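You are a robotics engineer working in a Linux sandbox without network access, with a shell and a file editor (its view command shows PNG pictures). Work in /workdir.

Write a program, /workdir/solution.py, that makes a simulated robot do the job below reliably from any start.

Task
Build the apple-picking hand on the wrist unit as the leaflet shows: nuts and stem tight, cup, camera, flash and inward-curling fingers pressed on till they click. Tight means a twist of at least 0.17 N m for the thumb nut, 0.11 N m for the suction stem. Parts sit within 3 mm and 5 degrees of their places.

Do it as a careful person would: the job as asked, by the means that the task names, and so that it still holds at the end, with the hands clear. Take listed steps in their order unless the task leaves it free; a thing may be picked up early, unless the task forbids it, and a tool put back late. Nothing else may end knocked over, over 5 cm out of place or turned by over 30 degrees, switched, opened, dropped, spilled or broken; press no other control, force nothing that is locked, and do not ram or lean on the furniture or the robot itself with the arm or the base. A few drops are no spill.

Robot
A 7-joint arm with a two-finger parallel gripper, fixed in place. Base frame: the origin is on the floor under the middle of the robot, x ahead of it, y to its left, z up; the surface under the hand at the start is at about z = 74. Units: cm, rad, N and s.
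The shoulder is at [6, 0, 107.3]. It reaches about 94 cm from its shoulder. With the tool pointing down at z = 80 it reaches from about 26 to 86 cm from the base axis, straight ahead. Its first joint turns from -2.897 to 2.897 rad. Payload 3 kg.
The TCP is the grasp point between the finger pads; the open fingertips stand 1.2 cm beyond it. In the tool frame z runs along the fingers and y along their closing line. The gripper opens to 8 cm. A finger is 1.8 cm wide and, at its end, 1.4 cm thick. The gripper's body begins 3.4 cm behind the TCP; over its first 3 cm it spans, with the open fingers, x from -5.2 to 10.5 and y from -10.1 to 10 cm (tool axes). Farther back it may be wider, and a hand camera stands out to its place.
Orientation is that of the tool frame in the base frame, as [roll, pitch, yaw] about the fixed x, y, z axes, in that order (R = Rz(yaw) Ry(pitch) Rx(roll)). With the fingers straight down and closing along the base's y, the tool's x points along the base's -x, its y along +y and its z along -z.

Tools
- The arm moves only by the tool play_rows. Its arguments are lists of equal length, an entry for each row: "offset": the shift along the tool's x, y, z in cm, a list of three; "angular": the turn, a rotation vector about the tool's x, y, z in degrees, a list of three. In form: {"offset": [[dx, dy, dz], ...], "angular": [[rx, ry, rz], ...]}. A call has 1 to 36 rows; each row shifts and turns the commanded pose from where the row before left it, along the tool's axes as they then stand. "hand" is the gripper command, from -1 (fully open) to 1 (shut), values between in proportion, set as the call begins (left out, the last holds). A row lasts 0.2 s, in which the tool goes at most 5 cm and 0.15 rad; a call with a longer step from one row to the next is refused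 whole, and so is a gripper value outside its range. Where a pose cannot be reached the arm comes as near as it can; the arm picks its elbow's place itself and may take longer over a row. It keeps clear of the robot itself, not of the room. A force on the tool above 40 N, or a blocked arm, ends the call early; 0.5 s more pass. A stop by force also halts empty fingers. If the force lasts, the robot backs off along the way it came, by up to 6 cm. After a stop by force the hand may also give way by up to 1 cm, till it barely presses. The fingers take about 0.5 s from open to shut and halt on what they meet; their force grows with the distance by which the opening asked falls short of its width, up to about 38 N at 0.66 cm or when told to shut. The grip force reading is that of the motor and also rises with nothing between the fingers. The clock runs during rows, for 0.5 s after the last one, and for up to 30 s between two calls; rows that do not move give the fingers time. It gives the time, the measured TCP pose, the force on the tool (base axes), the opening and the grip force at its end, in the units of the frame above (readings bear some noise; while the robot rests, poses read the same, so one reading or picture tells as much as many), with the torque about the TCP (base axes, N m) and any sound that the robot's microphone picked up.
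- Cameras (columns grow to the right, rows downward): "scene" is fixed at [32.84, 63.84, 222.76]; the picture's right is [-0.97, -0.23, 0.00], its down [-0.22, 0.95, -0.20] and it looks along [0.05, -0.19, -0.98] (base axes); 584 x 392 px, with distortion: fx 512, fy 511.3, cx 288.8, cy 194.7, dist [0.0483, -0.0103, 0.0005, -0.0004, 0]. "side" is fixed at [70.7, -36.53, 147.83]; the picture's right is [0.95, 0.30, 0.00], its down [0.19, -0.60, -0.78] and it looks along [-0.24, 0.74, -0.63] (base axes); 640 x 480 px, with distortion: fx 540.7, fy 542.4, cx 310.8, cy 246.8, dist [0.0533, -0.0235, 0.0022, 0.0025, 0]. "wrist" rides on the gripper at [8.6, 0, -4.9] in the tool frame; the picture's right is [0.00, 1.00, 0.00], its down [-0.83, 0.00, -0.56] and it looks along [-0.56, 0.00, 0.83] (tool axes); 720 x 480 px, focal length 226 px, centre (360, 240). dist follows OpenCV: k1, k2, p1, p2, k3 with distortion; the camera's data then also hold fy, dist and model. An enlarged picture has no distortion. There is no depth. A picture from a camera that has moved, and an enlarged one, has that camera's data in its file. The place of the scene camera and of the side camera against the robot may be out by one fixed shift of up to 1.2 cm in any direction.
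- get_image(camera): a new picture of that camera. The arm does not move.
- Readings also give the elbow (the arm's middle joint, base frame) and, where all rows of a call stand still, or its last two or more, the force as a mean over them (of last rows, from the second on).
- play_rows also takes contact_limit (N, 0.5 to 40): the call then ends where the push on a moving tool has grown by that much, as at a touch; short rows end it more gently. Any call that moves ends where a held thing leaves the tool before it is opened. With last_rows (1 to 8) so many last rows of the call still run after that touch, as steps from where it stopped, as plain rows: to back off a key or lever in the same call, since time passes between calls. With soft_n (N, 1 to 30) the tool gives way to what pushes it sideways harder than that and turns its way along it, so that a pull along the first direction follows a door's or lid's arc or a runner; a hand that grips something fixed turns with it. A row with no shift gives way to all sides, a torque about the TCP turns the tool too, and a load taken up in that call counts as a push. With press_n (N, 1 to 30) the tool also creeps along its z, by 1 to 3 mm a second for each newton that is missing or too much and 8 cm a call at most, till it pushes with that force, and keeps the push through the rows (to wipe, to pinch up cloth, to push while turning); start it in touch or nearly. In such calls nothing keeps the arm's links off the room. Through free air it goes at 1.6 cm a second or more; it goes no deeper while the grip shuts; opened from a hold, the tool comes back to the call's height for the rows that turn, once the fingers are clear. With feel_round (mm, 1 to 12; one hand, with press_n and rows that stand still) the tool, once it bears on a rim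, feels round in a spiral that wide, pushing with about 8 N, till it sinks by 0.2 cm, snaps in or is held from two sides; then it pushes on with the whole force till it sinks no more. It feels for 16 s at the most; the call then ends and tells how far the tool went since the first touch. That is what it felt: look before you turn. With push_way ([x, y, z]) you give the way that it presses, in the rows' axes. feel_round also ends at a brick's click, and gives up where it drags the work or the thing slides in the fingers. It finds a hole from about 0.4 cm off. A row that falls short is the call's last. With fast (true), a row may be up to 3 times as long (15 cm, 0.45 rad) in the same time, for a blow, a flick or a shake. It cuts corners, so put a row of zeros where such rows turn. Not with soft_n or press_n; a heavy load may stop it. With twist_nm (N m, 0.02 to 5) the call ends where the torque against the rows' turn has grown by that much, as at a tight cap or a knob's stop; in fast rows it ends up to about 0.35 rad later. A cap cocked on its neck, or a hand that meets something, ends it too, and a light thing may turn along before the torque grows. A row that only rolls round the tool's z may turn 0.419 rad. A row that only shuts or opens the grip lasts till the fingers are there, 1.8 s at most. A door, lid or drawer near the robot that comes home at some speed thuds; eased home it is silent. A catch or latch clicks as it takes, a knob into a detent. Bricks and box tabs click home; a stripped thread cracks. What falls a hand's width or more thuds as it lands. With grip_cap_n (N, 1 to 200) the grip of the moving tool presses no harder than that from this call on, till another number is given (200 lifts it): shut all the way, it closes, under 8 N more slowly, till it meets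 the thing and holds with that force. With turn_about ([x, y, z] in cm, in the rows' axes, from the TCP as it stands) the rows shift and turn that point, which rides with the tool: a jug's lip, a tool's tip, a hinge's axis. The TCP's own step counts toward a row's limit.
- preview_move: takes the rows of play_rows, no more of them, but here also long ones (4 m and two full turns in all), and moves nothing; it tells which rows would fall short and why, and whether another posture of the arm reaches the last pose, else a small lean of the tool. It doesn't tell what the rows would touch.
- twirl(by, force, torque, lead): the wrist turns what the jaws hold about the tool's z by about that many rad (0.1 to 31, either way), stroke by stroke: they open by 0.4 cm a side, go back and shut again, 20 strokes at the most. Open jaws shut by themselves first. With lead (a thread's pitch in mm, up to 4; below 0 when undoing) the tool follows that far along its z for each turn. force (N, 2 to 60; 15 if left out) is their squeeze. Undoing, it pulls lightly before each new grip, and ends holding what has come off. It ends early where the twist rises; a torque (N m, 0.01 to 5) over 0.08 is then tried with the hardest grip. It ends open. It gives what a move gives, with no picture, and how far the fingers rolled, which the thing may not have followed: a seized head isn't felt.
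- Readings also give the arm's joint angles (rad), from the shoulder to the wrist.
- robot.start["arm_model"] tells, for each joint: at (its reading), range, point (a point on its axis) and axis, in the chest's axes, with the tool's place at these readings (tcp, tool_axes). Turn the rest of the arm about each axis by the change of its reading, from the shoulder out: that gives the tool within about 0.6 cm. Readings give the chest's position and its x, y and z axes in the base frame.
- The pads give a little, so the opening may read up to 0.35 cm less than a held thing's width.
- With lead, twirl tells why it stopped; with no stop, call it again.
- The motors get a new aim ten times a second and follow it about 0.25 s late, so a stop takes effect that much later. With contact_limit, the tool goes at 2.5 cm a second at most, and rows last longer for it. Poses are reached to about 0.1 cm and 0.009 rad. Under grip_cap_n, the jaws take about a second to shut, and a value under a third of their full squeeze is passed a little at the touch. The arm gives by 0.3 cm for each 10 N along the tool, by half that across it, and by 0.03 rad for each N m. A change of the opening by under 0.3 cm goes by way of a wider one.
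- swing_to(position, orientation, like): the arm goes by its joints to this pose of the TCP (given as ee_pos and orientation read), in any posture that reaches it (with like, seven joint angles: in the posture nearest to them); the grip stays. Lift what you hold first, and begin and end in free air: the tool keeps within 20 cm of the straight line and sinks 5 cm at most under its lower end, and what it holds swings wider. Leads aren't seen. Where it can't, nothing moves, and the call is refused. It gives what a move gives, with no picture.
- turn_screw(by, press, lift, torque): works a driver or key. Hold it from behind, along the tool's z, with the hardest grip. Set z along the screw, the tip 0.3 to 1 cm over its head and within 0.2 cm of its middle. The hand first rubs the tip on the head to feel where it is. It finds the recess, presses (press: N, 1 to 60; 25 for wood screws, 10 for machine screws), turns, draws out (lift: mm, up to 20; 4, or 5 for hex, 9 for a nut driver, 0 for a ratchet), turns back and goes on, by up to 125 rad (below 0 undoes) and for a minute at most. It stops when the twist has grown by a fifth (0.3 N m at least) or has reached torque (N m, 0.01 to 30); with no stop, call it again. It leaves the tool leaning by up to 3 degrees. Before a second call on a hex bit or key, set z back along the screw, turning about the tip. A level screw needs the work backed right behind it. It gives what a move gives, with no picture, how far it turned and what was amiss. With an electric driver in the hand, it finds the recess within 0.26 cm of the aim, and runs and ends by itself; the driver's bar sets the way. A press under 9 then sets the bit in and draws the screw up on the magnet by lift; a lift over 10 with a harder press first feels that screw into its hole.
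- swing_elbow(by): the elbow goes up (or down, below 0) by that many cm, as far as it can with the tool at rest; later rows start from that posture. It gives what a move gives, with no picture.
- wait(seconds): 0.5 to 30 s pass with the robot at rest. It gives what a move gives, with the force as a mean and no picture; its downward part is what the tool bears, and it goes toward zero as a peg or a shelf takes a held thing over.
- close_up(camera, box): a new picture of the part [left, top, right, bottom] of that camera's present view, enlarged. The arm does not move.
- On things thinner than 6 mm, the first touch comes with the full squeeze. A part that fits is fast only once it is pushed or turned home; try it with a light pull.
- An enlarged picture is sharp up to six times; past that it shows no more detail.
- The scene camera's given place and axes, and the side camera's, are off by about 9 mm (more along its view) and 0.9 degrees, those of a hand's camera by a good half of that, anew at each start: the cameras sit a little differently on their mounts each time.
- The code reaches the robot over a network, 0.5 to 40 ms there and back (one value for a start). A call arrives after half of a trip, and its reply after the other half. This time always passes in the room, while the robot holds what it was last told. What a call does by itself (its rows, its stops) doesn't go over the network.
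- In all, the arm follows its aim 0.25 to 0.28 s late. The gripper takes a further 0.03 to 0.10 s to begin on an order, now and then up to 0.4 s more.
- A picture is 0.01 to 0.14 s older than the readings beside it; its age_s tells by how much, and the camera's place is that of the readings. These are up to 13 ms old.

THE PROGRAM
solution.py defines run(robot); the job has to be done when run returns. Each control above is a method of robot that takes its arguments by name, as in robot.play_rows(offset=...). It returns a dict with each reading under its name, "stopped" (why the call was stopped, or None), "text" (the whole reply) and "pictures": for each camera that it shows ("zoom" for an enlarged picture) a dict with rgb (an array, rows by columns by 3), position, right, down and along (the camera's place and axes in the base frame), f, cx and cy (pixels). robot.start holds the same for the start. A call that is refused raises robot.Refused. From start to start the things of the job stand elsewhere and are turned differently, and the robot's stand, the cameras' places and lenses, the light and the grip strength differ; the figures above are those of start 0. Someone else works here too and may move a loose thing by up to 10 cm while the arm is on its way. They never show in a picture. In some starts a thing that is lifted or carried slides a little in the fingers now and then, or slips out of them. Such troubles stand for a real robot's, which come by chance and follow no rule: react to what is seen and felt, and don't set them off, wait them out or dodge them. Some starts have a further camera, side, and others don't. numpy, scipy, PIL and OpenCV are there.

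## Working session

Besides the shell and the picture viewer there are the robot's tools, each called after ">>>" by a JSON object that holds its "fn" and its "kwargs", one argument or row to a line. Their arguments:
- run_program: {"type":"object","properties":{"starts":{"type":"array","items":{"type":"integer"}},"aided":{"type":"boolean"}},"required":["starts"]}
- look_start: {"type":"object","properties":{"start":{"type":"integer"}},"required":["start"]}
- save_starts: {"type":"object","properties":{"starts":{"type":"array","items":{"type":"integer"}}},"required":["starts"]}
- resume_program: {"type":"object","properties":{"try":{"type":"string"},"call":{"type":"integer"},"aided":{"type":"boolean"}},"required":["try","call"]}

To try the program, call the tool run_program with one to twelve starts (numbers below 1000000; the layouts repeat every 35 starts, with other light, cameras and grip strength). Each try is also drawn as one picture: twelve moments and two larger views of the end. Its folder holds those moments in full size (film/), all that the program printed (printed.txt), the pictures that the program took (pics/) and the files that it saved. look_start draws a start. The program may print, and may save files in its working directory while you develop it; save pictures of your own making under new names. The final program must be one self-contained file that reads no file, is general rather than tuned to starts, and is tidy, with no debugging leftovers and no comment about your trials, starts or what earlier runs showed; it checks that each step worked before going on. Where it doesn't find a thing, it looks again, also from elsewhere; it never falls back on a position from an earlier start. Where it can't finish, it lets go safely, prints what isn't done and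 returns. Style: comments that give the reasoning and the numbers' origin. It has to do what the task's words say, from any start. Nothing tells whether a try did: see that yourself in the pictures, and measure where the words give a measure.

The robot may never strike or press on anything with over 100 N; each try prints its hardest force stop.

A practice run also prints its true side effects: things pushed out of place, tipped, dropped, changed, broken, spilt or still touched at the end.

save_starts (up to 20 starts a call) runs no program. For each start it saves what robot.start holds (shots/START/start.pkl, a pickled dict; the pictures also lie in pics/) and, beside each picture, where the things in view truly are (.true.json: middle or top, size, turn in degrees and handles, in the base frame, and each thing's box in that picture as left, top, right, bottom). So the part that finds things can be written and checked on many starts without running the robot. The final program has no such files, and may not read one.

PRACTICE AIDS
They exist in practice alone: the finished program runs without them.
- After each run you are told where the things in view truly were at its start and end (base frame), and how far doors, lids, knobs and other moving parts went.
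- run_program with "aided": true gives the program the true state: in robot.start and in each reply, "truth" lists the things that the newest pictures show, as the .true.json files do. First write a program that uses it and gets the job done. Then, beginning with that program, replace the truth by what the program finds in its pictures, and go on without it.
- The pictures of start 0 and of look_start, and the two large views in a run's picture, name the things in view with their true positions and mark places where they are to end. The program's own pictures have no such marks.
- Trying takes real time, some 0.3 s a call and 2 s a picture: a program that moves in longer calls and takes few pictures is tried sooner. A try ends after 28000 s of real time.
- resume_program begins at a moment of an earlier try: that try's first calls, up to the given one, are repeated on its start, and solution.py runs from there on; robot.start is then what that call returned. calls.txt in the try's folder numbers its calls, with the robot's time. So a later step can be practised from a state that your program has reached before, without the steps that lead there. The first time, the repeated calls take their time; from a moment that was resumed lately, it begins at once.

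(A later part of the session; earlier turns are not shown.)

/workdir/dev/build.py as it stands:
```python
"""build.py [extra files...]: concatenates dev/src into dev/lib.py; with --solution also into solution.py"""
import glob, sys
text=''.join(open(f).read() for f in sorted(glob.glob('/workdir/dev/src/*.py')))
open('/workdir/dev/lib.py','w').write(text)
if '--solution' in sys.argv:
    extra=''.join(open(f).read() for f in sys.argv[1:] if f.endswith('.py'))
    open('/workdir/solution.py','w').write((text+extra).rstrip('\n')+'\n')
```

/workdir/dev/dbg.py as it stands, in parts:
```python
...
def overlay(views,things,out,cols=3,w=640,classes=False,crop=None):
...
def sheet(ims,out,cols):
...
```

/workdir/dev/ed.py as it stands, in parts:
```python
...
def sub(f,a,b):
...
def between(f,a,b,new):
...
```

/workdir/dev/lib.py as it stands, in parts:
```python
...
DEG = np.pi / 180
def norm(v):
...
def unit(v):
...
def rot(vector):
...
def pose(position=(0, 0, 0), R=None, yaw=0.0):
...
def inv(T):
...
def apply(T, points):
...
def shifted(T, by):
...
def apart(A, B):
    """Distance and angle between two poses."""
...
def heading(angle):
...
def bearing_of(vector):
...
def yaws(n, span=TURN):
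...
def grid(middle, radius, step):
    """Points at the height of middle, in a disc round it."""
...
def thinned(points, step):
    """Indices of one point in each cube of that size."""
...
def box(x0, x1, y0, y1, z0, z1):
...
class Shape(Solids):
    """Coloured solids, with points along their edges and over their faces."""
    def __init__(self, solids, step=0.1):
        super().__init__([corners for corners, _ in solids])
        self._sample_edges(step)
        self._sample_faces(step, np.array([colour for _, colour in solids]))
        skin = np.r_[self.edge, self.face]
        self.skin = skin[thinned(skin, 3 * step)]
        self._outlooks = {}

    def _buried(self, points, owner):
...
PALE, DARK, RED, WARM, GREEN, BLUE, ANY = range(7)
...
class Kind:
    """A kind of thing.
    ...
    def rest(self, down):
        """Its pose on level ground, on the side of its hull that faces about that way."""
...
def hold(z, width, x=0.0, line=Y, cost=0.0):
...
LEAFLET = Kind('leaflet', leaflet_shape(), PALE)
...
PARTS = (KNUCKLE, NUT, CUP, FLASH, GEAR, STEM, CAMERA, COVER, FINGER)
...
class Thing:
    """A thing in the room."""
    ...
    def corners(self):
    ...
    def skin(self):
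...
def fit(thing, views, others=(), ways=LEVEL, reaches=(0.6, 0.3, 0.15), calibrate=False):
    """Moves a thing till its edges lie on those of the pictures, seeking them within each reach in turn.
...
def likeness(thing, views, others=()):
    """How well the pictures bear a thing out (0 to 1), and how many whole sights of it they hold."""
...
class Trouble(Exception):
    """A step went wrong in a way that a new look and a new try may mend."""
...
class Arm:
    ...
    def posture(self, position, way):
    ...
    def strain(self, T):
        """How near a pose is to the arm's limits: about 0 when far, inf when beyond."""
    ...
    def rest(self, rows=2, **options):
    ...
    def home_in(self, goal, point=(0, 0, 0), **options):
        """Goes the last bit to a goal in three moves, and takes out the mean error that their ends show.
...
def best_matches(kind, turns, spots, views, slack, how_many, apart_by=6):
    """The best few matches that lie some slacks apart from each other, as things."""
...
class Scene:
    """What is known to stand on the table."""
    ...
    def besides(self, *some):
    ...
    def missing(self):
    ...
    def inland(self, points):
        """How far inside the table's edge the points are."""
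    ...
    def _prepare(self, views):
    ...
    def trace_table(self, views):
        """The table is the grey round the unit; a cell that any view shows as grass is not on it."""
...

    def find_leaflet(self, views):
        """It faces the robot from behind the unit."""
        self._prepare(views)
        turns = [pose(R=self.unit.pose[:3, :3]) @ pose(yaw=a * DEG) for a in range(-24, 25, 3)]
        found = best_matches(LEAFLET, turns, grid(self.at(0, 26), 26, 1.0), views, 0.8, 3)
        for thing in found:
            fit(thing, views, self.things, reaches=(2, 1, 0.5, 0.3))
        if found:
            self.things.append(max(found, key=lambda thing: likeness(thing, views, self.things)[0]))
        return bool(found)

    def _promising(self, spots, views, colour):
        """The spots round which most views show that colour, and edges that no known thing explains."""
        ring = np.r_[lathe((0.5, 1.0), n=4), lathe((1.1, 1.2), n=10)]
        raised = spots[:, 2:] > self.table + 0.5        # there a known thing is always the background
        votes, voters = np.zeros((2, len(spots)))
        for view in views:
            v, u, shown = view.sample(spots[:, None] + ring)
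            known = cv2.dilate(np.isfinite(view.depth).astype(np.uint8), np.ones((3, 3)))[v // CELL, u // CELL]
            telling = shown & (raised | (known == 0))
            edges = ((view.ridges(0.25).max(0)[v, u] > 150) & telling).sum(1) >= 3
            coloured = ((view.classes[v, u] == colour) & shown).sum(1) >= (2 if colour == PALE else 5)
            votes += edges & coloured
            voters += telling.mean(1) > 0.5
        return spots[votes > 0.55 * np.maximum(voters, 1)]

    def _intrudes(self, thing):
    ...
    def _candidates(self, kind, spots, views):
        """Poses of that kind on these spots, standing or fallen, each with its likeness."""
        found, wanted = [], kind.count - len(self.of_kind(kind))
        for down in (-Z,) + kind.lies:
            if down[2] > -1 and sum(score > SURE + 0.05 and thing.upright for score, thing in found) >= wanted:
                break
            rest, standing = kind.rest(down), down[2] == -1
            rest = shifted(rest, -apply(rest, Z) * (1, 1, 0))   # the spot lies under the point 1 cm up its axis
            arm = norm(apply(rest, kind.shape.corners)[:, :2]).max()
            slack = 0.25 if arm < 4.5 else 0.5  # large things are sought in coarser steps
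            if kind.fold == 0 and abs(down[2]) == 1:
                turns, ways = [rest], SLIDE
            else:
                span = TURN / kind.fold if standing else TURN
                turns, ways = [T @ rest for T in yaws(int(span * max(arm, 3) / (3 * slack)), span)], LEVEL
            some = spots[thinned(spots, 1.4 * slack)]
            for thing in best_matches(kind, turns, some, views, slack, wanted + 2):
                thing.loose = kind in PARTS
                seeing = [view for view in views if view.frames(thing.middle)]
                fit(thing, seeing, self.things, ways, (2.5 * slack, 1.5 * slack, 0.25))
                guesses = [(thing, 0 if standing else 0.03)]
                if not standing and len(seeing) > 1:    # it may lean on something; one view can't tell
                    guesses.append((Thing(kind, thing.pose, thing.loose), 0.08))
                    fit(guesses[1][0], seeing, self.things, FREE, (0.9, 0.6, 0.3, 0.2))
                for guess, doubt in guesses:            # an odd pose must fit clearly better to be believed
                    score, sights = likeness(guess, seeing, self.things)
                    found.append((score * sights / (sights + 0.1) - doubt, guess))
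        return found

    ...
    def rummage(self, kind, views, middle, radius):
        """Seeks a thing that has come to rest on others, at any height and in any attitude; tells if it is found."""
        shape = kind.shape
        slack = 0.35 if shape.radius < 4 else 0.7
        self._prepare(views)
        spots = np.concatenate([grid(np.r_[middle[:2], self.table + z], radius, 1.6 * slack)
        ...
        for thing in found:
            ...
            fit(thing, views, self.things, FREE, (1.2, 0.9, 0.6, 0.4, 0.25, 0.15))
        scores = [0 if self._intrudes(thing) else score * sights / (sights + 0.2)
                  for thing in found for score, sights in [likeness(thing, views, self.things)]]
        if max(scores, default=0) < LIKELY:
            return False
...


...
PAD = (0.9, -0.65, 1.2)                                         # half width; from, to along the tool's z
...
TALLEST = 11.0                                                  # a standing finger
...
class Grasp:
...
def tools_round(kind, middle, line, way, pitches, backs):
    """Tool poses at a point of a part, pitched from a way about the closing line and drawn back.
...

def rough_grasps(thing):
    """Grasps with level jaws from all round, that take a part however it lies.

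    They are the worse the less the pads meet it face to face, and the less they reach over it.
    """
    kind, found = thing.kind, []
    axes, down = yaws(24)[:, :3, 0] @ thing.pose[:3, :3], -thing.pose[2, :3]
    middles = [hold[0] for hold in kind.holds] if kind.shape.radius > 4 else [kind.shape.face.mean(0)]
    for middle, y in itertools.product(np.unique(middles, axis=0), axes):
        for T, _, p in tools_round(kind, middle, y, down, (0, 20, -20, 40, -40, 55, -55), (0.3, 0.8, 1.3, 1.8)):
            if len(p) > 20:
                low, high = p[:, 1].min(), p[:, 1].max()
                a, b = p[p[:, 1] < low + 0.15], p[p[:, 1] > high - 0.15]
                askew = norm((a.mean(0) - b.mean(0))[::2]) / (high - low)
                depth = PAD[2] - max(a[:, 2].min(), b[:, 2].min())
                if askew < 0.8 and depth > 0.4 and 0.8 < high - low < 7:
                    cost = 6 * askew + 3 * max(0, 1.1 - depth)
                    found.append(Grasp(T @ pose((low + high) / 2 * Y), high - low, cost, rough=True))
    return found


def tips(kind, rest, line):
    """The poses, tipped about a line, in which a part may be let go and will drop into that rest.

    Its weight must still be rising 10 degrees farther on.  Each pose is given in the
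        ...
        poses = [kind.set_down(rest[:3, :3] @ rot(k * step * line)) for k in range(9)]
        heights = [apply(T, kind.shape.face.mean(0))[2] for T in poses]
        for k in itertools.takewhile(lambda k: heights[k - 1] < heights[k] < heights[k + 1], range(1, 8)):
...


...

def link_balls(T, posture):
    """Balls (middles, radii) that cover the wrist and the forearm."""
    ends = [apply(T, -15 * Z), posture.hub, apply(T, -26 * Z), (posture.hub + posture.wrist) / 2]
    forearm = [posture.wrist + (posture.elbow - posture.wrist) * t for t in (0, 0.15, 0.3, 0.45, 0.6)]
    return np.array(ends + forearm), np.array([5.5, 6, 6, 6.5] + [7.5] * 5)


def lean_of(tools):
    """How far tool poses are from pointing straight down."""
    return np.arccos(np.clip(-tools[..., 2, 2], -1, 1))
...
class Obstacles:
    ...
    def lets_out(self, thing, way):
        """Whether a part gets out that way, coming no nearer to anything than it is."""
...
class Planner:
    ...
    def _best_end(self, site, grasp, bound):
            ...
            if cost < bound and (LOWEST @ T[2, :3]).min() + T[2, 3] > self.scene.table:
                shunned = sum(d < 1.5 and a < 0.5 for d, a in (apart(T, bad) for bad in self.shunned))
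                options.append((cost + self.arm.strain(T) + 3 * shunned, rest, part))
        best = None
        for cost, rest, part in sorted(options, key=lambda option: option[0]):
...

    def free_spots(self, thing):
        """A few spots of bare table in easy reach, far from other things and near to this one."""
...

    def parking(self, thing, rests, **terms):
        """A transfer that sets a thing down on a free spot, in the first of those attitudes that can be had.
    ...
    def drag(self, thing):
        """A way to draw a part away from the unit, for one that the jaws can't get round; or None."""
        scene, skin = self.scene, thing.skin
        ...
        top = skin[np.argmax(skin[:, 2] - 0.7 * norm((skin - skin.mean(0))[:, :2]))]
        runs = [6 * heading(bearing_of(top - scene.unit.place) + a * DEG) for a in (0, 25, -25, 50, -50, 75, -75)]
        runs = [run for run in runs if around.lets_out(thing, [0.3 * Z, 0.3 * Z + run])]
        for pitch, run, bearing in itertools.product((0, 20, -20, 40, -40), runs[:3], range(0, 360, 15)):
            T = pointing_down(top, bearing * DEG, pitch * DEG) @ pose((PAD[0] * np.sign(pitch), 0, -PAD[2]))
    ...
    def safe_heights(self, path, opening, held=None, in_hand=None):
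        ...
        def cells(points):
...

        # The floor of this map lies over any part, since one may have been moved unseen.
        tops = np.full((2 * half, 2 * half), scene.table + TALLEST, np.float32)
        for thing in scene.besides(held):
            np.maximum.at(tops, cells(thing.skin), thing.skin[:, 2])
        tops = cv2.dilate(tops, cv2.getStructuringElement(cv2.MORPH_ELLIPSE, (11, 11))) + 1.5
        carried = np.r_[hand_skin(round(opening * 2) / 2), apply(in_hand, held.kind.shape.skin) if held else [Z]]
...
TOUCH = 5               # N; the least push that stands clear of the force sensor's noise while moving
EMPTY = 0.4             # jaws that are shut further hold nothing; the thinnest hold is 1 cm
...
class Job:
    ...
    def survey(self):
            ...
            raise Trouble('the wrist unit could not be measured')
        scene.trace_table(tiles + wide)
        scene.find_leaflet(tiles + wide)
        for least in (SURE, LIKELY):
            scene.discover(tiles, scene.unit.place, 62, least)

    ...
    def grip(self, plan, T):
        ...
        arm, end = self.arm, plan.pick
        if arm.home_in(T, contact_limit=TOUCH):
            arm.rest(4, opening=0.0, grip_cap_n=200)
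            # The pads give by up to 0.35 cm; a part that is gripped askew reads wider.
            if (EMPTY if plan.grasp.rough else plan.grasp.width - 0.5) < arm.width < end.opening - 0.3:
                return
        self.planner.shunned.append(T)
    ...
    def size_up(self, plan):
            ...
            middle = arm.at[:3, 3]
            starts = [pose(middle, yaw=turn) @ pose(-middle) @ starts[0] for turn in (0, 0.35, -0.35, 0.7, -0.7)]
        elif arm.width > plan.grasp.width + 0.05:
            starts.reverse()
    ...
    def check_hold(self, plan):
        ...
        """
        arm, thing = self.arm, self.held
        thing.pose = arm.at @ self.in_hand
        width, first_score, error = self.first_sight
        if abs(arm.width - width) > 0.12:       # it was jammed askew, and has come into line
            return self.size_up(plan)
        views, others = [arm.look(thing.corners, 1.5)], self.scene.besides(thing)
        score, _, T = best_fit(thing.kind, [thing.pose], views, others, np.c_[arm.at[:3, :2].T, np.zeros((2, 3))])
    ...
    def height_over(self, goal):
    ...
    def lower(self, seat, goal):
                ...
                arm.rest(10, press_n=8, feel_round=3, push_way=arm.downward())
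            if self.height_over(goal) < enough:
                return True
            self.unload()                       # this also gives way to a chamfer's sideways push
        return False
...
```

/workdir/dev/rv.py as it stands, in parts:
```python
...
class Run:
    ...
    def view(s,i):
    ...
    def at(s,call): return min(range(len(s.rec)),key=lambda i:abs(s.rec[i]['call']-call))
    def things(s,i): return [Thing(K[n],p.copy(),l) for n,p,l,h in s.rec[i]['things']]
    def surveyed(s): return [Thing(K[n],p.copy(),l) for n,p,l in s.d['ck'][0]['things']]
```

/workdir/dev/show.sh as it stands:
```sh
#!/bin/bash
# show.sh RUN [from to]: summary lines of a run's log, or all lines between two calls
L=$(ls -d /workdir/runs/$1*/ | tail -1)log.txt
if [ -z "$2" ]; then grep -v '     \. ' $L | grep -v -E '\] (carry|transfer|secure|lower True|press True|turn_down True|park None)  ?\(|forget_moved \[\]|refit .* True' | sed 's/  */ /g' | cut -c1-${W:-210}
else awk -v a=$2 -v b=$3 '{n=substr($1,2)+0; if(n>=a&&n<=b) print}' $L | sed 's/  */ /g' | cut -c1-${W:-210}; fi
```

```bash
cd /workdir && export OMP_NUM_THREADS=1 OPENBLAS_NUM_THREADS=1; cat > /tmp/a.py <<'EOF'
import sys; sys.path.insert(0,'/workdir/dev')
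from rv import *
runs=sorted(os.path.basename(os.path.dirname(p)) for p in glob.glob('runs/01[4-7]*/dev.pkl'))
for run in runs[int(sys.argv[1])::2]:
    R=Run(run); T=R.surveyed(); S=Scene(T[0]); V=[R.view(i) for i in range(1,19)]
    tiles=[V[i] for i in (0,2,5,7,9,11,13,16)]; wide=[V[4],V[15]]; views=tiles+wide; t0=time.time()
    S._prepare(views)
    turns = [pose(R=S.unit.pose[:3, :3]) @ pose(yaw=a * DEG) for a in range(-24, 25, 3)]
    found = best_matches(LEAFLET, turns, grid(S.at(0, 20), 18, 1.0), views, 0.8, 4, apart_by=3)
    out=[]
    for t in found:
        fit(t, views, S.things, reaches=(2, 1, 0.5, 0.3)); Q=inv(S.unit.pose)@t.pose
        out.append('%s %.0f %.2f/%.1f'%(Q[:2,3].round(1),np.degrees(bearing_of(Q[:3,0])),*likeness(t,views,S.things)))
    print(run,' | '.join(out),'%.0fs'%(time.time()-t0),flush=True)
EOF
python3 /tmp/a.py 0 > /tmp/p1.txt & python3 /tmp/a.py 1 > /tmp/p2.txt; wait; sort /tmp/p1.txt /tmp/p2.txt
```

```text
014_start11 [ 4.8 22.9] 3 0.61/1.7 | [ 4.8 22.9] 4 0.61/1.7 | [ 9.6 23.1] 3 0.51/1.5 | [ 0.2 38.9] 1 0.37/1.1 6s
014_start19 [-6.6 22.5] -6 0.57/2.0 | [-6.2 22.2] -7 0.54/2.0 | [-11.5  22.9] -8 0.39/1.8 | [-2.3 37.1] -13 0.38/1.3 7s
014_start2 [ 3.7 22.6] 5 0.58/1.9 | [-6.6 21.8] 4 0.50/1.9 | [-8.8 21.6] 4 0.49/1.9 | [ 3.8 22.6] 6 0.60/1.9 7s
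014_start4 [ 4.3 22.7] 2 0.52/2.0 | [ 5.3 23.9] 5 0.38/1.8 | [ 4.  22.8] 0 0.48/1.9 | [-8.1 22.6] 2 0.40/2.0 6s
015_start10 [ 3.4 22.7] 3 0.51/1.8 | [ 3.4 22.7] 3 0.51/1.8 | [ 4.2 22.8] 3 0.50/1.8 | [ 3.4 22.7] 3 0.51/1.8 6s
015_start13 [-4.  22.2] 4 0.52/2.1 | [-9.2 21.8] 4 0.41/2.0 | [-4.1 22.2] 4 0.51/2.1 | [-0.5 38. ] -3 0.35/1.3 7s
015_start15 [ 0.7 22.4] 1 0.60/1.5 | [ 0.7 22.4] 1 0.60/1.5 | [-8.1 22.3] 0 0.48/1.5 | [-4.5 22.3] 0 0.47/1.5 6s
015_start16 [-8.1 22.7] 1 0.57/1.9 | [-8.2 22.6] 3 0.57/1.9 | [-8.1 22.7] 2 0.57/1.9 | [-12.5  22.6] 2 0.46/1.9 6s
015_start17 [ 4.  21.8] 1 0.58/1.9 | [-1.3 21.7] 1 0.49/1.9 | [ 4.2 22.8] 4 0.42/1.8 | [ 4.  21.8] 1 0.58/1.9 6s
015_start3 [ 1.6 22.2] -1 0.54/1.6 | [-4.8 22.3] -1 0.45/1.6 | [-9.1 22.4] -1 0.46/1.5 | [-8.4 22.3] -1 0.46/1.5 6s
016_start12 [ 6.5 22.6] 1 0.59/1.8 | [ 6.5 22.6] 1 0.59/1.8 | [ 7.1 23.8] 5 0.42/1.6 | [ 6.5 22.6] 1 0.59/1.8 6s
016_start4 [ 4.1 23.3] 3 0.57/1.9 | [ 3.6 23.5] -1 0.42/1.8 | [ 4.3 22.9] 1 0.50/1.9 | [-1.3 23. ] 3 0.42/2.0 6s
016_start5 [-10.6  15.3] 1 0.51/2.6 | [-13.6  15.2] 0 0.34/2.5 | [-10.3  15.3] 4 0.45/2.5 | [-11.5  16.9] -5 0.33/2.4 7s
016_start7 [-5.2 20.9] -2 0.59/2.0 | [-9.5 21.2] -2 0.48/2.0 | [-5.  21.1] -2 0.56/2.0 | [-1.7 36.1] -9 0.38/1.2 6s
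016_start8 [-0.3 17.2] 0 0.56/2.4 | [ 0.7 20.2] 11 0.33/2.1 | [ 4.2 17.5] 1 0.42/2.4 | [-0.3 17.2] 0 0.56/2.4 6s
016_start9 [ 1.3 24. ] -0 0.61/1.7 | [ 1.3 24. ] -0 0.61/1.7 | [12.  23.9] -1 0.49/1.4 | [ 7.9 24. ] -0 0.49/1.5 6s
017_start10 [ 3.5 22.8] 2 0.51/1.8 | [ 3.5 22.8] 2 0.51/1.8 | [ 3.8 22.8] 2 0.50/1.8 | [ 9.5 24.4] 7 0.34/1.5 5s
017_start13 [-3.8 22.1] 4 0.52/2.1 | [ 0.1 38.6] 4 0.40/1.3 | [-3.8 22.1] 4 0.52/2.1 | [-11.7  21.6] 5 0.42/2.0 5s
017_start15 [ 0.6 22.3] -0 0.56/1.6 | [-8.2 22.3] -0 0.46/1.5 | [ 0.9 22.4] -1 0.59/1.5 | [-4.5 22.4] -0 0.48/1.5 5s
017_start16 [-8.1 22.7] 2 0.55/1.9 | [-8.2 22.7] 2 0.54/1.9 | [-8.1 22.7] 2 0.55/1.9 | [-12.5  22.6] 2 0.45/1.9 5s
017_start17 [ 4.  21.8] 1 0.57/1.9 | [ 4.2 22.7] 4 0.45/1.8 | [ 3.9 22. ] 0 0.57/1.9 | [-1.3 21.7] 1 0.46/1.9 6s
017_start3 [ 1.5 22.2] -1 0.54/1.6 | [-5.9 22.4] -1 0.47/1.6 | [ 1.5 22.2] -1 0.55/1.6 | [-9.2 22.4] -1 0.47/1.5 6s
```

```bash
cd /workdir && W=200 dev/show.sh 017_start3 1207 1230 | grep -v -E 'forget_moved'; W=200 dev/show.sh 017_start3 1149 1175 | grep -v -E 'forget_moved'
```

```text
[1207 1715/2947] . play offs=18 hand=0.16 -> [ 20.09 -18.92 13.41] y-48.2 t0.1 F [-0.7 -0.2 0.3] Tz 0.00 w 3.36 q7 -1.43 
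[1209 1750/2949] . play offs=1 cont=5 -> [ 20.09 -18.93 13.41] y-48.1 t0.1 F [-0.6 -0.1 0.6] Tz 0.01 w 3.36 q7 -1.43 
[1210 1751/2951] refit curved finger True [0.02 0.09 0. ] 0.8 0.84/1.0
[1211 1751/2952] . play offs=1 cont=5 -> [ 20.26 -18.78 12.03] y-49.2 t0.1 F [ 0.6 -0.1 0.2] Tz 0.00 w 3.36 q7 -1.45 
[1212 1753/2953] . play offs=1 cont=5 -> [ 20.14 -18.77 10.66] y-49.1 t0.1 F [ 0.4 -0.7 -0.8] Tz 0.01 w 3.36 q7 -1.48 
[1213 1754/2954] . play offs=1 cont=5 -> [ 20.15 -18.79 9.4 ] y-49.2 t0.1 F [0.3 0.5 1.1] Tz 0.00 w 3.36 q7 -1.51 
[1214 1755/2956] . play offs=4 grip=200 hand=1.0 -> [ 20.15 -18.81 9.35] y-49.1 t0.1 F [-0.14 0.02 -0.21] Tz 0.01 w 1.79 q7 -1.52 
[1216 1756/2961] . play offs=1 cont=5 -> [ 20.13 -18.73 13.5 ] y-49.1 t0.1 F [0.4 0. 0.1] Tz -0.02 w 1.79 q7 -1.42 
[1216 1759/2961] take vs plan [ 0.06 -0.03 -0.05] [-0. 0. -0.46] bias [ 0.03 0. -0.12] [ 0. -0.4 -0. ] 0.75/1.0 0.79/1.0 (1s)
[1217 1759/2963] . play offs=4 -> [ 20.22 -18.64 21.8 ] y-49.1 t0.1 F [ 0.6 -0.8 -0.7] Tz 0.02 w 1.79 q7 -1.17 
[1218 1760/2967] . play offs=7 -> [ 35.26 -16.85 21.82] y-90.4 t0.1 F [-0.4 0. -0.7] Tz 0.02 w 1.79 q7 -0.94 
[1219 1762/2973] . play offs=3 cont=5 -> [ 35.42 -17.28 13.18] y-90.3 t0.1 F [-0.5 -0.4 0.5] Tz 0.02 w 0.00 q7 -1.05 STOP stopped in row 3: the held thing left the tool 
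[1220 1766/2973] . play offs=1 -> [ 35.4 -17.32 14.75] y-90.4 t0.1 F [-0.6 0.1 -0.3] Tz 0.03 w 0.00 q7 -1.03 
[1221 1767/2975] hold curved finger foot [-0.06 0.03 -0. ] turn [ 0. -0. 0.46] 0.09/0.7 0.09/0.7 0.02/0.6
[1221 1767/2975] carry (0s)
[1222 1767/2976] . play offs=1 cont=5 -> [ 35.41 -17.21 13.09] y-89.8 t0.2 F [ 0.8 -0.8 0.1] Tz 0.01 w 0.00 q7 -1.06 
[1223 1769/2977] . play offs=1 cont=5 -> [ 35.28 -17.18 11.45] y-89.8 t0.2 F [-0.2 -0.8 0.3] Tz -0.02 w 0.00 q7 -1.07 
[1224 1770/2978] . play offs=1 cont=5 -> [ 35.49 -17.22 9.9 ] y-89.8 t0.2 F [-0.4 -0.5 0.6] Tz 0.02 w 0.00 q7 -1.09 
[1225 1771/2980] . play offs=10 cont=2.5 -> [ 35.4 -17.23 9.13] y-89.8 t0.1 F [0.1 0.3 0.9] Tz -0.03 w 0.00 q7 -1.10 
[1226 1774/2981] . play offs=1 -> [ 35.4 -17.2 9.24] y-89.8 t0.1 F [-1.2 0.3 -0.9] Tz -0.01 w 0.00 q7 -1.10 
[1227 1774/2982] . play offs=4 hand=0.16 -> [ 35.4 -17.21 9.25] y-90.3 t0.1 F [ 0.02 -0.02 0.05] Tz 0.01 w 3.40 q7 -1.09 
[1228 1776/2984] . play offs=1 cont=5 -> [ 35.5 -17.28 13.24] y-90.3 t0.1 F [ 0.4 -0.4 0.1] Tz -0.01 w 3.40 q7 -1.05 
[1229 1778/2986] refit curved finger False [0. 0. 0.] 0.0 0.03/1.0
[1230 1778/2987] . play offs=1 -> [ 35.39 -17.28 13.62] y-90.3 t0.1 F [0. 0.1 0.3] Tz -0.03 w 3.40 q7 -1.04 
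[1149 1620/2659] refit curved finger True [-0.01 0.07 0. ] 0.1 0.82/1.0
[1150 1620/2660] . play offs=1 cont=5 -> [ 7.54 -3.87 12.79] y-38.1 t0.4 F [0.1 0.3 0.6] Tz -0.03 w 3.41 q7 -1.29 
[1151 1621/2661] . play offs=1 cont=5 -> [ 7.59 -3.85 11.63] y-38.1 t0.3 F [0.7 0. 0.2] Tz 0.01 w 3.41 q7 -1.30 
[1152 1622/2661] . play offs=1 cont=5 -> [ 7.5 -3.81 10.13] y-38.2 t0.1 F [-0.6 -0.1 0.2] Tz -0.01 w 3.41 q7 -1.31 
[1153 1623/2663] . play offs=4 grip=200 hand=1.0 -> [ 7.49 -3.79 10.23] y-38.2 t0.1 F [0.23 0.1 0.08] Tz 0.00 w 1.77 q7 -1.31 
[1155 1625/2667] . play offs=1 cont=5 -> [ 7.53 -3.8 11.38] y-38.2 t0.1 F [0.1 0.3 0.1] Tz -0.01 w 1.77 q7 -1.30 STOP stopped in row 1: contact 
[1156 1626/2668] . play offs=1 cont=5 -> [ 7.6 -3.87 10.24] y-38.2 t0.1 F [-0.1 -0.3 0.2] Tz -0.02 w 1.77 q7 -1.31 
[1157 1627/2669] . play offs=1 -> [ 7.51 -3.86 10.29] y-38.1 t0.1 F [ 0.6 0.8 -0.4] Tz 0.02 w 1.77 q7 -1.31 
[1158 1628/2671] . play offs=4 hand=0.16 -> [ 7.51 -3.8 10.29] y-38.2 t0.1 F [-0.03 0.01 -0.01] Tz -0.03 w 3.37 q7 -1.31 
[1159 1630/2672] . play offs=1 cont=5 -> [ 7.39 -3.85 14.21] y-38.1 t0.1 F [-0.3 0.4 -0.2] Tz -0.01 w 3.37 q7 -1.26 
[1159 1632/2672] take TROUBLE stopped while lifting: stopped in row 1: the force on the tool changed by as much as was asked; the commanded pose now lies on the row's line, as far along as the tool go
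[1159 1632/2672] transfer TROUBLE stopped while lifting: stopped in row 1: the force on the tool changed by as much as was asked; the commanded pose now lies on the row's line, as far along as the too
[1159 1632/2672] next_plan == curved finger from [ 7.32 -3.76 0.86] y-35.9 t0.1 grasp [0.2 0. 9.4] lean 0/0 cost 0.0+3.1+0.3 open 3.4 laden 1 to [0.03 4.5 8.2 ] y90.0 t0.0 (0s)
[1160 1632/2673] . play offs=2 hand=0.16 -> [ 7.38 -3.83 14.29] y-36.1 t0.1 F [ 0.2 -0.1 0.3] Tz 0.04 w 3.37 q7 -1.30 
[1162 1633/2675] . play offs=1 cont=5 -> [ 7.37 -3.82 14.29] y-36.1 t0.1 F [-0.18 -0.14 0.23] Tz -0.02 w 3.37 q7 -1.30 
[1163 1634/2677] refit curved finger True [ 0.11 -0.01 0. ] 2.0 0.84/1.0
[1164 1634/2678] . play offs=1 cont=5 -> [ 7.58 -3.81 12.86] y-38.0 t0.1 F [ 0.4 0.3 -0.3] Tz -0.03 w 3.37 q7 -1.28 
[1165 1635/2679] . play offs=1 cont=5 -> [ 7.62 -3.92 11.6 ] y-37.9 t0.1 F [ 0.1 -0.6 -0.2] Tz -0.01 w 3.37 q7 -1.29 
[1166 1636/2679] . play offs=1 cont=5 -> [ 7.68 -3.93 10.22] y-38.0 t0.1 F [-0.1 0.5 -0.5] Tz 0.02 w 3.37 q7 -1.31 
[1167 1637/2681] . play offs=4 grip=200 hand=1.0 -> [ 7.63 -3.93 10.2 ] y-37.9 t0.4 F [-0.21 -0.16 -0.08] Tz -0.01 w 1.78 q7 -1.32 
[1169 1639/2686] . play offs=1 cont=5 -> [ 7.63 -3.96 14.24] y-37.9 t0.4 F [-0.5 -0.4 -0.4] Tz 0.01 w 1.78 q7 -1.28 
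[1169 1641/2686] take vs plan [-0.15 0.03 -0.06] [-0.01 0.01 -1.64] bias [ 0.07 -0. -0.09] [ 0. -0.64 -0. ] 0.75/1.0 0.77/1.0 (1s)
[1170 1641/2688] . play offs=4 -> [ 7.82 -3.73 21.81] y-37.9 t0.3 F [ 0. -0.3 -0.6] Tz 0.02 w 1.78 q7 -1.22 
[1171 1643/2690] . play offs=2 -> [ 7.7 -3.84 21.8 ] y-37.9 t0.3 F [ 0.1 -0.2 0.9] Tz 0.01 w 1.78 q7 -1.22 
[1172 1644/2691] . play offs=4 hand=-1.0 -> [ 7.7 -3.84 21.81] y-37.9 t0.3 F [-0.1 -0.07 -0.03] Tz 0.01 w 7.98 q7 -1.22 thud 
[1173 1645/2693] . play offs=5 hand=1.0 -> [ 7.7 -3.84 21.81] y-37.9 t0.3 F [ 0.24 0.06 -0.04] Tz 0.00 w 0.01 q7 -1.22 
[1174 1647/2694] DROPPED curved finger from [ 7.36 -3.66 12.47] y-36.3 t0.3 to ['[ 12.25 -12.02 1. ] y-80.0 t91', '[ 20.1 -18.74 5.4 ] y-94.0 t0', '[ 6.31 -36.63 -72.6 ] y-156.0 t86']
[1174 1647/2694] transfer TROUBLE dropped on purpose
[1175 1647/2697] . play offs=20 hand=-1.0 -> [ 3.96 -3.22 20.41] y172.2 t19.9 F [-0.3 -0.2 1.4] Tz -0.03 w 7.97 q7 1.05 
```

```bash
cd /workdir/dev && cat ed.py && cat > e2.py <<'EOF'
from ed import *
# leaflet first, then the table
between(E,'    def find_leaflet(self, views):','    def _promising(','''    def find_leaflet(self, views):
        """It faces the robot from close behind the unit.

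        Its printed grid looks like a leaflet farther off, but only from one side.
        """
        self._prepare(views)
        turns = [pose(R=self.unit.pose[:3, :3]) @ pose(yaw=a * DEG) for a in range(-24, 25, 3)]
        found = best_matches(LEAFLET, turns, grid(self.at(0, 20), 18, 1.0), views, 0.8, 4, apart_by=3)
        for thing in found:
            fit(thing, views, self.things, reaches=(2, 1, 0.5, 0.3))
        self.things += sorted(found, key=lambda thing: self._belief(thing, views, 0.5))[-1:]

    def _belief(self, thing, views, caution):
        """A thing's likeness, the less the fewer sights there are of it."""
        score, sights = likeness(thing, views, self.things)
        return score * sights / (sights + caution)

''')
sub(E,'''                    score, sights = likeness(guess, seeing, self.things)
                    found.append((score * sights / (sights + 0.1) - doubt, guess))
''','''                    found.append((self._belief(guess, seeing, 0.1) - doubt, guess))
''')
sub(E,'''        scores = [0 if self._intrudes(thing) else score * sights / (sights + 0.2)
                  for thing in found for score, sights in [likeness(thing, views, self.things)]]
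''','''        scores = [0 if self._intrudes(thing) else self._belief(thing, views, 0.2) for thing in found]
''')
sub(G,'''        scene.trace_table(tiles + wide)
        scene.find_leaflet(tiles + wide)
''','''        scene.find_leaflet(tiles + wide)
        scene.trace_table(tiles + wide)
''')
sub(E,'''            rest = shifted(rest, -apply(rest, Z) * (1, 1, 0))   # the spot lies under the point 1 cm up its axis
''','''            rest = shifted(rest, -apply(rest, Z if standing else kind.shape.centre) * (1, 1, 0))
''')
sub(A,'''        self.skin = skin[thinned(skin, 3 * step)]
''','''        self.skin = skin[thinned(skin, 3 * step)]
        self.centre = self.face.mean(0)         # about the centre of its weight
''')
# the wrist's bulge
between(P,'def link_balls(','def lean_of(','''def link_balls(T, posture):
    """Balls (middles, radii) that cover the wrist and the forearm, whose end bulges 13 cm to the left."""
    ends = [apply(T, -15 * Z), posture.hub, apply(T, -26 * Z), (posture.hub + posture.wrist) / 2]
    forearm = [posture.wrist + (posture.elbow - posture.wrist) * t for t in (0, 0.15, 0.3, 0.45, 0.6)]
    bulge = [middle + 7.5 * posture.zero[:, 1] for middle in forearm[:3]]
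    return np.array(ends + forearm + bulge), np.array([5.5, 6, 6, 6.5] + [7.5] * 5 + [6] * 3)


''')
# rough grasps
between(P,'def rough_grasps(','def tips(','''def rough_grasps(thing):
    """Grasps with level jaws from all round, that take a part however it lies.

    They are the worse the less the pads meet it face to face, and the less they reach over it.
    A long part swivels into line with the pads, and would slide out if taken aslant near an end.
    """
    kind, found = thing.kind, []
    axes, down = yaws(24)[:, :3, 0] @ thing.pose[:3, :3], -thing.pose[2, :3]
    middles = [hold[0] for hold in kind.holds] if kind.shape.radius > 4 else [kind.shape.centre]
    for middle, y in itertools.product(np.unique(middles, axis=0), axes):
        for T, _, p in tools_round(kind, middle, y, down, (0, 20, -20, 40, -40, 55, -55), (0.3, 0.8, 1.3, 1.8)):
            if len(p) > 20:
                low, high = p[:, 1].min(), p[:, 1].max()
                a, b = p[p[:, 1] < low + 0.15], p[p[:, 1] > high - 0.15]
                askew = norm((a.mean(0) - b.mean(0))[::2]) / (high - low)
                depth = PAD[2] - max(a[:, 2].min(), b[:, 2].min())
                risk = high - low + norm(np.cross(middle - kind.shape.centre, down))
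                if askew < 0.8 and depth > 0.4 and 0.8 < risk < 7:
                    cost = 4 * askew + 3 * max(0, 1.1 - depth) + 0.5 * risk
                    found.append(Grasp(T @ pose((low + high) / 2 * Y), high - low, cost, rough=True))
    return found


''')
sub(P,"apply(T, kind.shape.face.mean(0))[2]","apply(T, kind.shape.centre)[2]")
sub(P,'''                shunned = sum(d < 1.5 and a < 0.5 for d, a in (apart(T, bad) for bad in self.shunned))
                options.append((cost + self.arm.strain(T) + 3 * shunned, rest, part))
''','''                failures = sum(d < 1.5 and a < 0.5 for d, a in (apart(T, bad) for bad in self.shunned))
                options.append((cost + self.arm.strain(T) + (0, 3, np.inf)[min(failures, 2)], rest, part))
''')
between(P,'    def free_spots(self, thing):','    def parking(','''    def _comfort(self, thing, spots):
        """How far spots are from other things and from the table's edge, less what they lack of easy reach."""
        points = np.concatenate([other.skin[::8, :2] for other in self.scene.besides(thing)])
        room = np.minimum([norm(points - spot[:2]).min(initial=20) for spot in spots], 1.5 * self.scene.inland(spots))
        return room - 2 * np.maximum(0, np.abs(norm((spots - self.arm.shoulder)[:, :2]) - 55) - 15)

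    def free_spots(self, thing):
        """A few spots of bare table, as roomy and as near to this thing as may be."""
        spots = grid(self.scene.unit.place, 55, 2.0)
        spots = spots[self.scene.inland(spots) > 8]
        worth = self._comfort(thing, spots) - 0.1 * norm(spots - thing.place)
        chosen = []
        for _ in range(3):
            chosen.append(spots[np.argmax(worth)])
            worth[norm(spots - chosen[-1]) < 10] = -np.inf
        return chosen

''')
sub(P,'''        """A way to draw a part away from the unit, for one that the jaws can't get round; or None."""''',
'''        """A way to draw a part that the jaws can't get round toward more room or easier reach; or None."""''')
sub(P,'''        runs = [6 * heading(bearing_of(top - scene.unit.place) + a * DEG) for a in (0, 25, -25, 50, -50, 75, -75)]
        runs = [run for run in runs if around.lets_out(thing, [0.3 * Z, 0.3 * Z + run])]
''','''        runs = 6 * yaws(16)[:, :3, 0]
        runs = [run for run in runs[np.argsort(-self._comfort(thing, top + runs))[:7]]
                if around.lets_out(thing, [0.3 * Z, 0.3 * Z + run])]
''')
sub(P,'''        # The floor of this map lies over any part, since one may have been moved unseen.
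        tops = np.full((2 * half, 2 * half), scene.table + TALLEST, np.float32)
        for thing in scene.besides(held):
            np.maximum.at(tops, cells(thing.skin), thing.skin[:, 2])
''','''        # The floor of this map lies over any part, since one may have been moved unseen,
        # and a part that is lost may have come to stand on any other.
        tops = np.full((2 * half, 2 * half), scene.table + TALLEST, np.float32)
        lost = max([kind.shape.corners[:, 2].max() for kind in scene.missing() if kind in PARTS], default=0)
        for thing in scene.besides(held):
            np.maximum.at(tops, cells(thing.skin), thing.skin[:, 2] + lost * (thing.kind is not LEAFLET))
''')
EOF
python3 e2.py; grep -n "missing()" src/*.py
```

```text
A,B,C,D,E,P,G=['/workdir/dev/src/'+n+'.py' for n in 'a_geometry b_shapes c_vision d_arm e_scene f_plan g_job'.split()]
def sub(f,a,b):
    s=open(f).read(); assert s.count(a)==1,(f,a,s.count(a)); open(f,'w').write(s.replace(a,b))
def between(f,a,b,new):
    s=open(f).read(); assert s.count(a)==1,(f,a,s.count(a)); i=s.index(a); j=s.index(b,i+1); open(f,'w').write(s[:i]+new+s[j:])
src/e_scene.py:185:            kinds = [kind for kind in kinds if kind in self.missing()]
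src/e_scene.py:190:                if score > least and thing.kind in self.missing() and not self._intrudes(thing):
src/f_plan.py:453:        lost = max([kind.shape.corners[:, 2].max() for kind in scene.missing() if kind in PARTS], default=0)
src/g_job.py:144:            if thing.kind in self.scene.missing():
```

```bash
cd /workdir/dev && cat > e2.py <<'EOF'
from ed import *
sub(P,"lost * (thing.kind is not LEAFLET))","lost * (thing.kind in PARTS))")
sub(G,'''        if arm.home_in(T, contact_limit=TOUCH):
            arm.rest(4, opening=0.0, grip_cap_n=200)
''','''        if arm.home_in(T, contact_limit=TOUCH):
            if plan.grasp.rough:                # shut slowly, or the part is flung away as it swivels
                arm.rest(12, opening=0.0, grip_cap_n=4)
            arm.rest(4, opening=0.0, grip_cap_n=200)
''')
sub(G,'''            starts = [pose(middle, yaw=turn) @ pose(-middle) @ starts[0] for turn in (0, 0.35, -0.35, 0.7, -0.7)]
''','''            starts = [pose(middle, yaw=turn * DEG) @ pose(-middle) @ starts[0]
                      for turn in sorted(range(-75, 76, 15), key=abs)]
''')
sub(G,'''        arm, thing = self.arm, self.held
        thing.pose = arm.at @ self.in_hand
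        width, first_score, error = self.first_sight
''','''        arm, thing = self.arm, self.held
        if arm.width < EMPTY:
            raise Trouble(f'the {thing.kind.name} has fallen')
        thing.pose = arm.at @ self.in_hand
        width, first_score, error = self.first_sight
''')
sub(G,'''            if self.height_over(goal) < enough:
                return True
''','''            if arm.width < EMPTY or self.height_over(goal) < enough:
                return arm.width > EMPTY
''')
EOF
python3 e2.py && python3 build.py && cd .. && cat > /tmp/a.py <<'EOF'
import sys; sys.path.insert(0,'/workdir/dev')
from rv import *
runs=sorted(os.path.basename(os.path.dirname(p)) for p in glob.glob('runs/01[67]*/dev.pkl')); ims=[]
for run in runs[int(sys.argv[1])::2]:
    R=Run(run); T=R.surveyed(); S=Scene(T[0]); V=[R.view(i) for i in range(1,19)]
    tiles=[V[i] for i in (0,2,5,7,9,11,13,16)]; wide=[V[4],V[15]]; views=tiles+wide; t0=time.time()
    S.find_leaflet(views); S.trace_table(views)
    g=np.mgrid[-75:76,-75:76].reshape(2,-1).T.astype(float); P=apply(S.unit.pose,np.c_[g,0*g[:,0]]); ins=S.inland(P)>0
    f=lambda x:(g[ins&(g[:,0]==x),1].min(initial=99),g[ins&(g[:,0]==x),1].max(initial=-99))
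    print(run,'x',g[ins&(g[:,1]==0),0].min(),g[ins&(g[:,1]==0),0].max(),'y',*[tuple(map(int,f(x))) for x in (-45,-20,0,20,45)],'leaflet',apply(inv(S.unit.pose),S.things[1].place).round(1))
    ims+=overlay([V[7]],S.things[1:],None,w=600)
sheet(ims,'/tmp/o%s.png'%sys.argv[1],3)
EOF
export OMP_NUM_THREADS=1 OPENBLAS_NUM_THREADS=1; python3 /tmp/a.py 0 > /tmp/p1.txt & python3 /tmp/a.py 1 > /tmp/p2.txt; wait; sort /tmp/p1.txt /tmp/p2.txt
```

```text
016_start12 x -59.0 60.0 y (-24, 45) (-25, 45) (-25, 45) (-25, 45) (-24, 45) leaflet [ 6.5 22.6  0. ]
016_start4 x -59.0 60.0 y (-24, 45) (-24, 45) (-25, 45) (-24, 45) (-24, 45) leaflet [ 4.1 23.3  0. ]
016_start5 x -59.0 59.0 y (-25, 46) (-25, 48) (-26, 49) (-25, 50) (-25, 50) leaflet [-10.6  15.3   0. ]
016_start7 x -59.0 60.0 y (-24, 45) (-25, 45) (-25, 46) (-25, 46) (-24, 46) leaflet [-5.2 20.9  0. ]
016_start8 x -59.0 60.0 y (-25, 44) (-25, 45) (-26, 45) (-25, 45) (-24, 45) leaflet [-0.3 17.2  0. ]
016_start9 x -59.0 59.0 y (-24, 45) (-25, 45) (-25, 46) (-25, 46) (-24, 47) leaflet [ 1.3 24.   0. ]
017_start10 x -59.0 60.0 y (-24, 44) (-25, 44) (-24, 45) (-24, 45) (-24, 45) leaflet [ 3.5 22.8  0. ]
017_start13 x -59.0 59.0 y (-25, 45) (-25, 45) (-26, 45) (-25, 45) (-25, 45) leaflet [-3.8 22.1  0. ]
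017_start15 x -59.0 59.0 y (-24, 45) (-24, 45) (-24, 45) (-24, 44) (-24, 44) leaflet [ 0.9 22.4  0. ]
017_start16 x -59.0 59.0 y (-24, 45) (-24, 45) (-24, 46) (-24, 46) (-24, 46) leaflet [-8.1 22.7  0. ]
017_start17 x -59.0 59.0 y (-24, 44) (-25, 44) (-25, 44) (-25, 45) (-24, 45) leaflet [ 4.  21.8  0. ]
017_start3 x -59.0 59.0 y (-25, 45) (-25, 45) (-26, 45) (-25, 45) (-25, 45) leaflet [ 1.5 22.2  0. ]
```

View /tmp/o0.png

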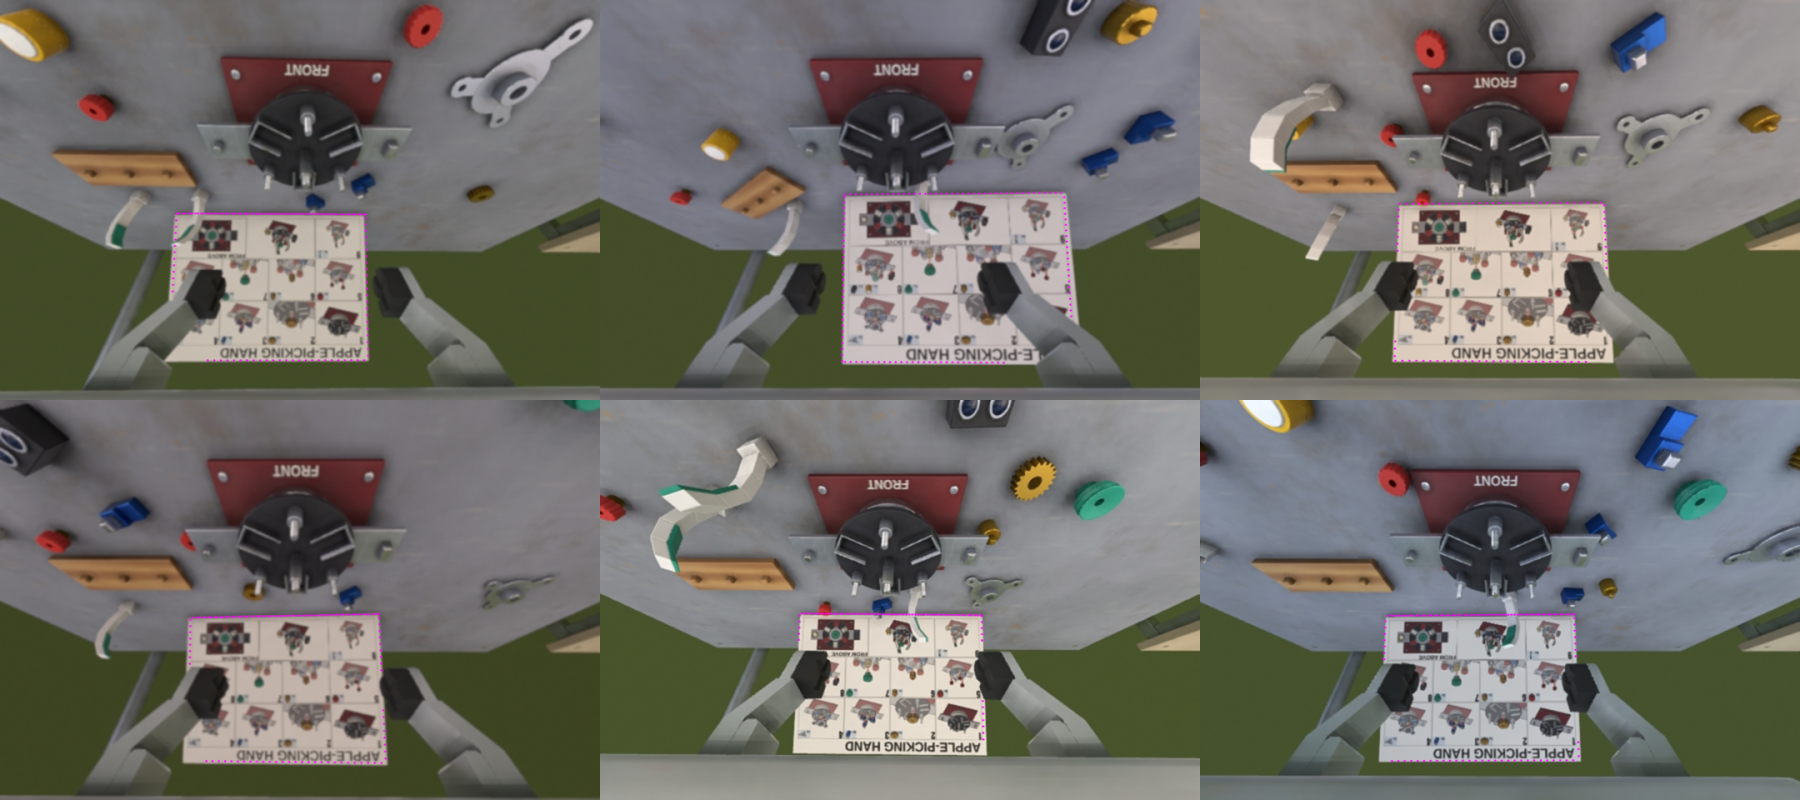

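```bash
cd /workdir && cat > /tmp/a.py <<'EOF'
import sys; sys.path.insert(0,'/workdir/dev')
from rv import *
runs=['016_start5','016_start8','016_start7','017_start16','016_start12']; D=[]
for run in runs:
    R=Run(run); T=R.surveyed(); S=Scene(T[0]); V=[R.view(i) for i in range(1,19)]
    views=[V[i] for i in (0,2,5,7,9,11,13,16,4,15)]; S.find_leaflet(views); D.append((S.things[1].pose,views,[T[0]]+T[2:]))
def ev(lean,w,l):
    k=Kind('l',Shape([(apply(pose(R=rot(-lean*DEG*X)),box(-w,w,0,0.3,0,l)),PALE)],step=0.35),PALE); s=[]
    for T,views,o in D:
        t=Thing(k,T); fit(t,views,o,reaches=(1,0.5,0.3)); s.append(likeness(t,views,o)[0])
    return np.mean(s)
lean=float(sys.argv[1])
for lean in map(float,sys.argv[1:]):
  for w in (21.0,21.3,21.6):
    print(lean,w,[round(ev(lean,w,l),3) for l in (29.7,30.2,30.7,31.3)],flush=True)
EOF
export OMP_NUM_THREADS=1 OPENBLAS_NUM_THREADS=1; python3 /tmp/a.py 28 30 > /tmp/p1.txt & python3 /tmp/a.py 32 26 > /tmp/p2.txt; wait; sort /tmp/p1.txt /tmp/p2.txt | sed 's/np.float64//g'
```

```text
26.0 21.0 [(0.583), (0.574), (0.576), (0.579)]
26.0 21.3 [(0.553), (0.524), (0.526), (0.521)]
26.0 21.6 [(0.517), (0.508), (0.511), (0.512)]
28.0 21.0 [(0.609), (0.644), (0.586), (0.587)]
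28.0 21.3 [(0.586), (0.653), (0.577), (0.59)]
28.0 21.6 [(0.537), (0.603), (0.531), (0.534)]
30.0 21.0 [(0.606), (0.604), (0.662), (0.573)]
30.0 21.3 [(0.635), (0.626), (0.7), (0.607)]
30.0 21.6 [(0.583), (0.589), (0.64), (0.566)]
32.0 21.0 [(0.565), (0.56), (0.581), (0.574)]
32.0 21.3 [(0.564), (0.562), (0.582), (0.58)]
32.0 21.6 [(0.584), (0.587), (0.592), (0.586)]
```

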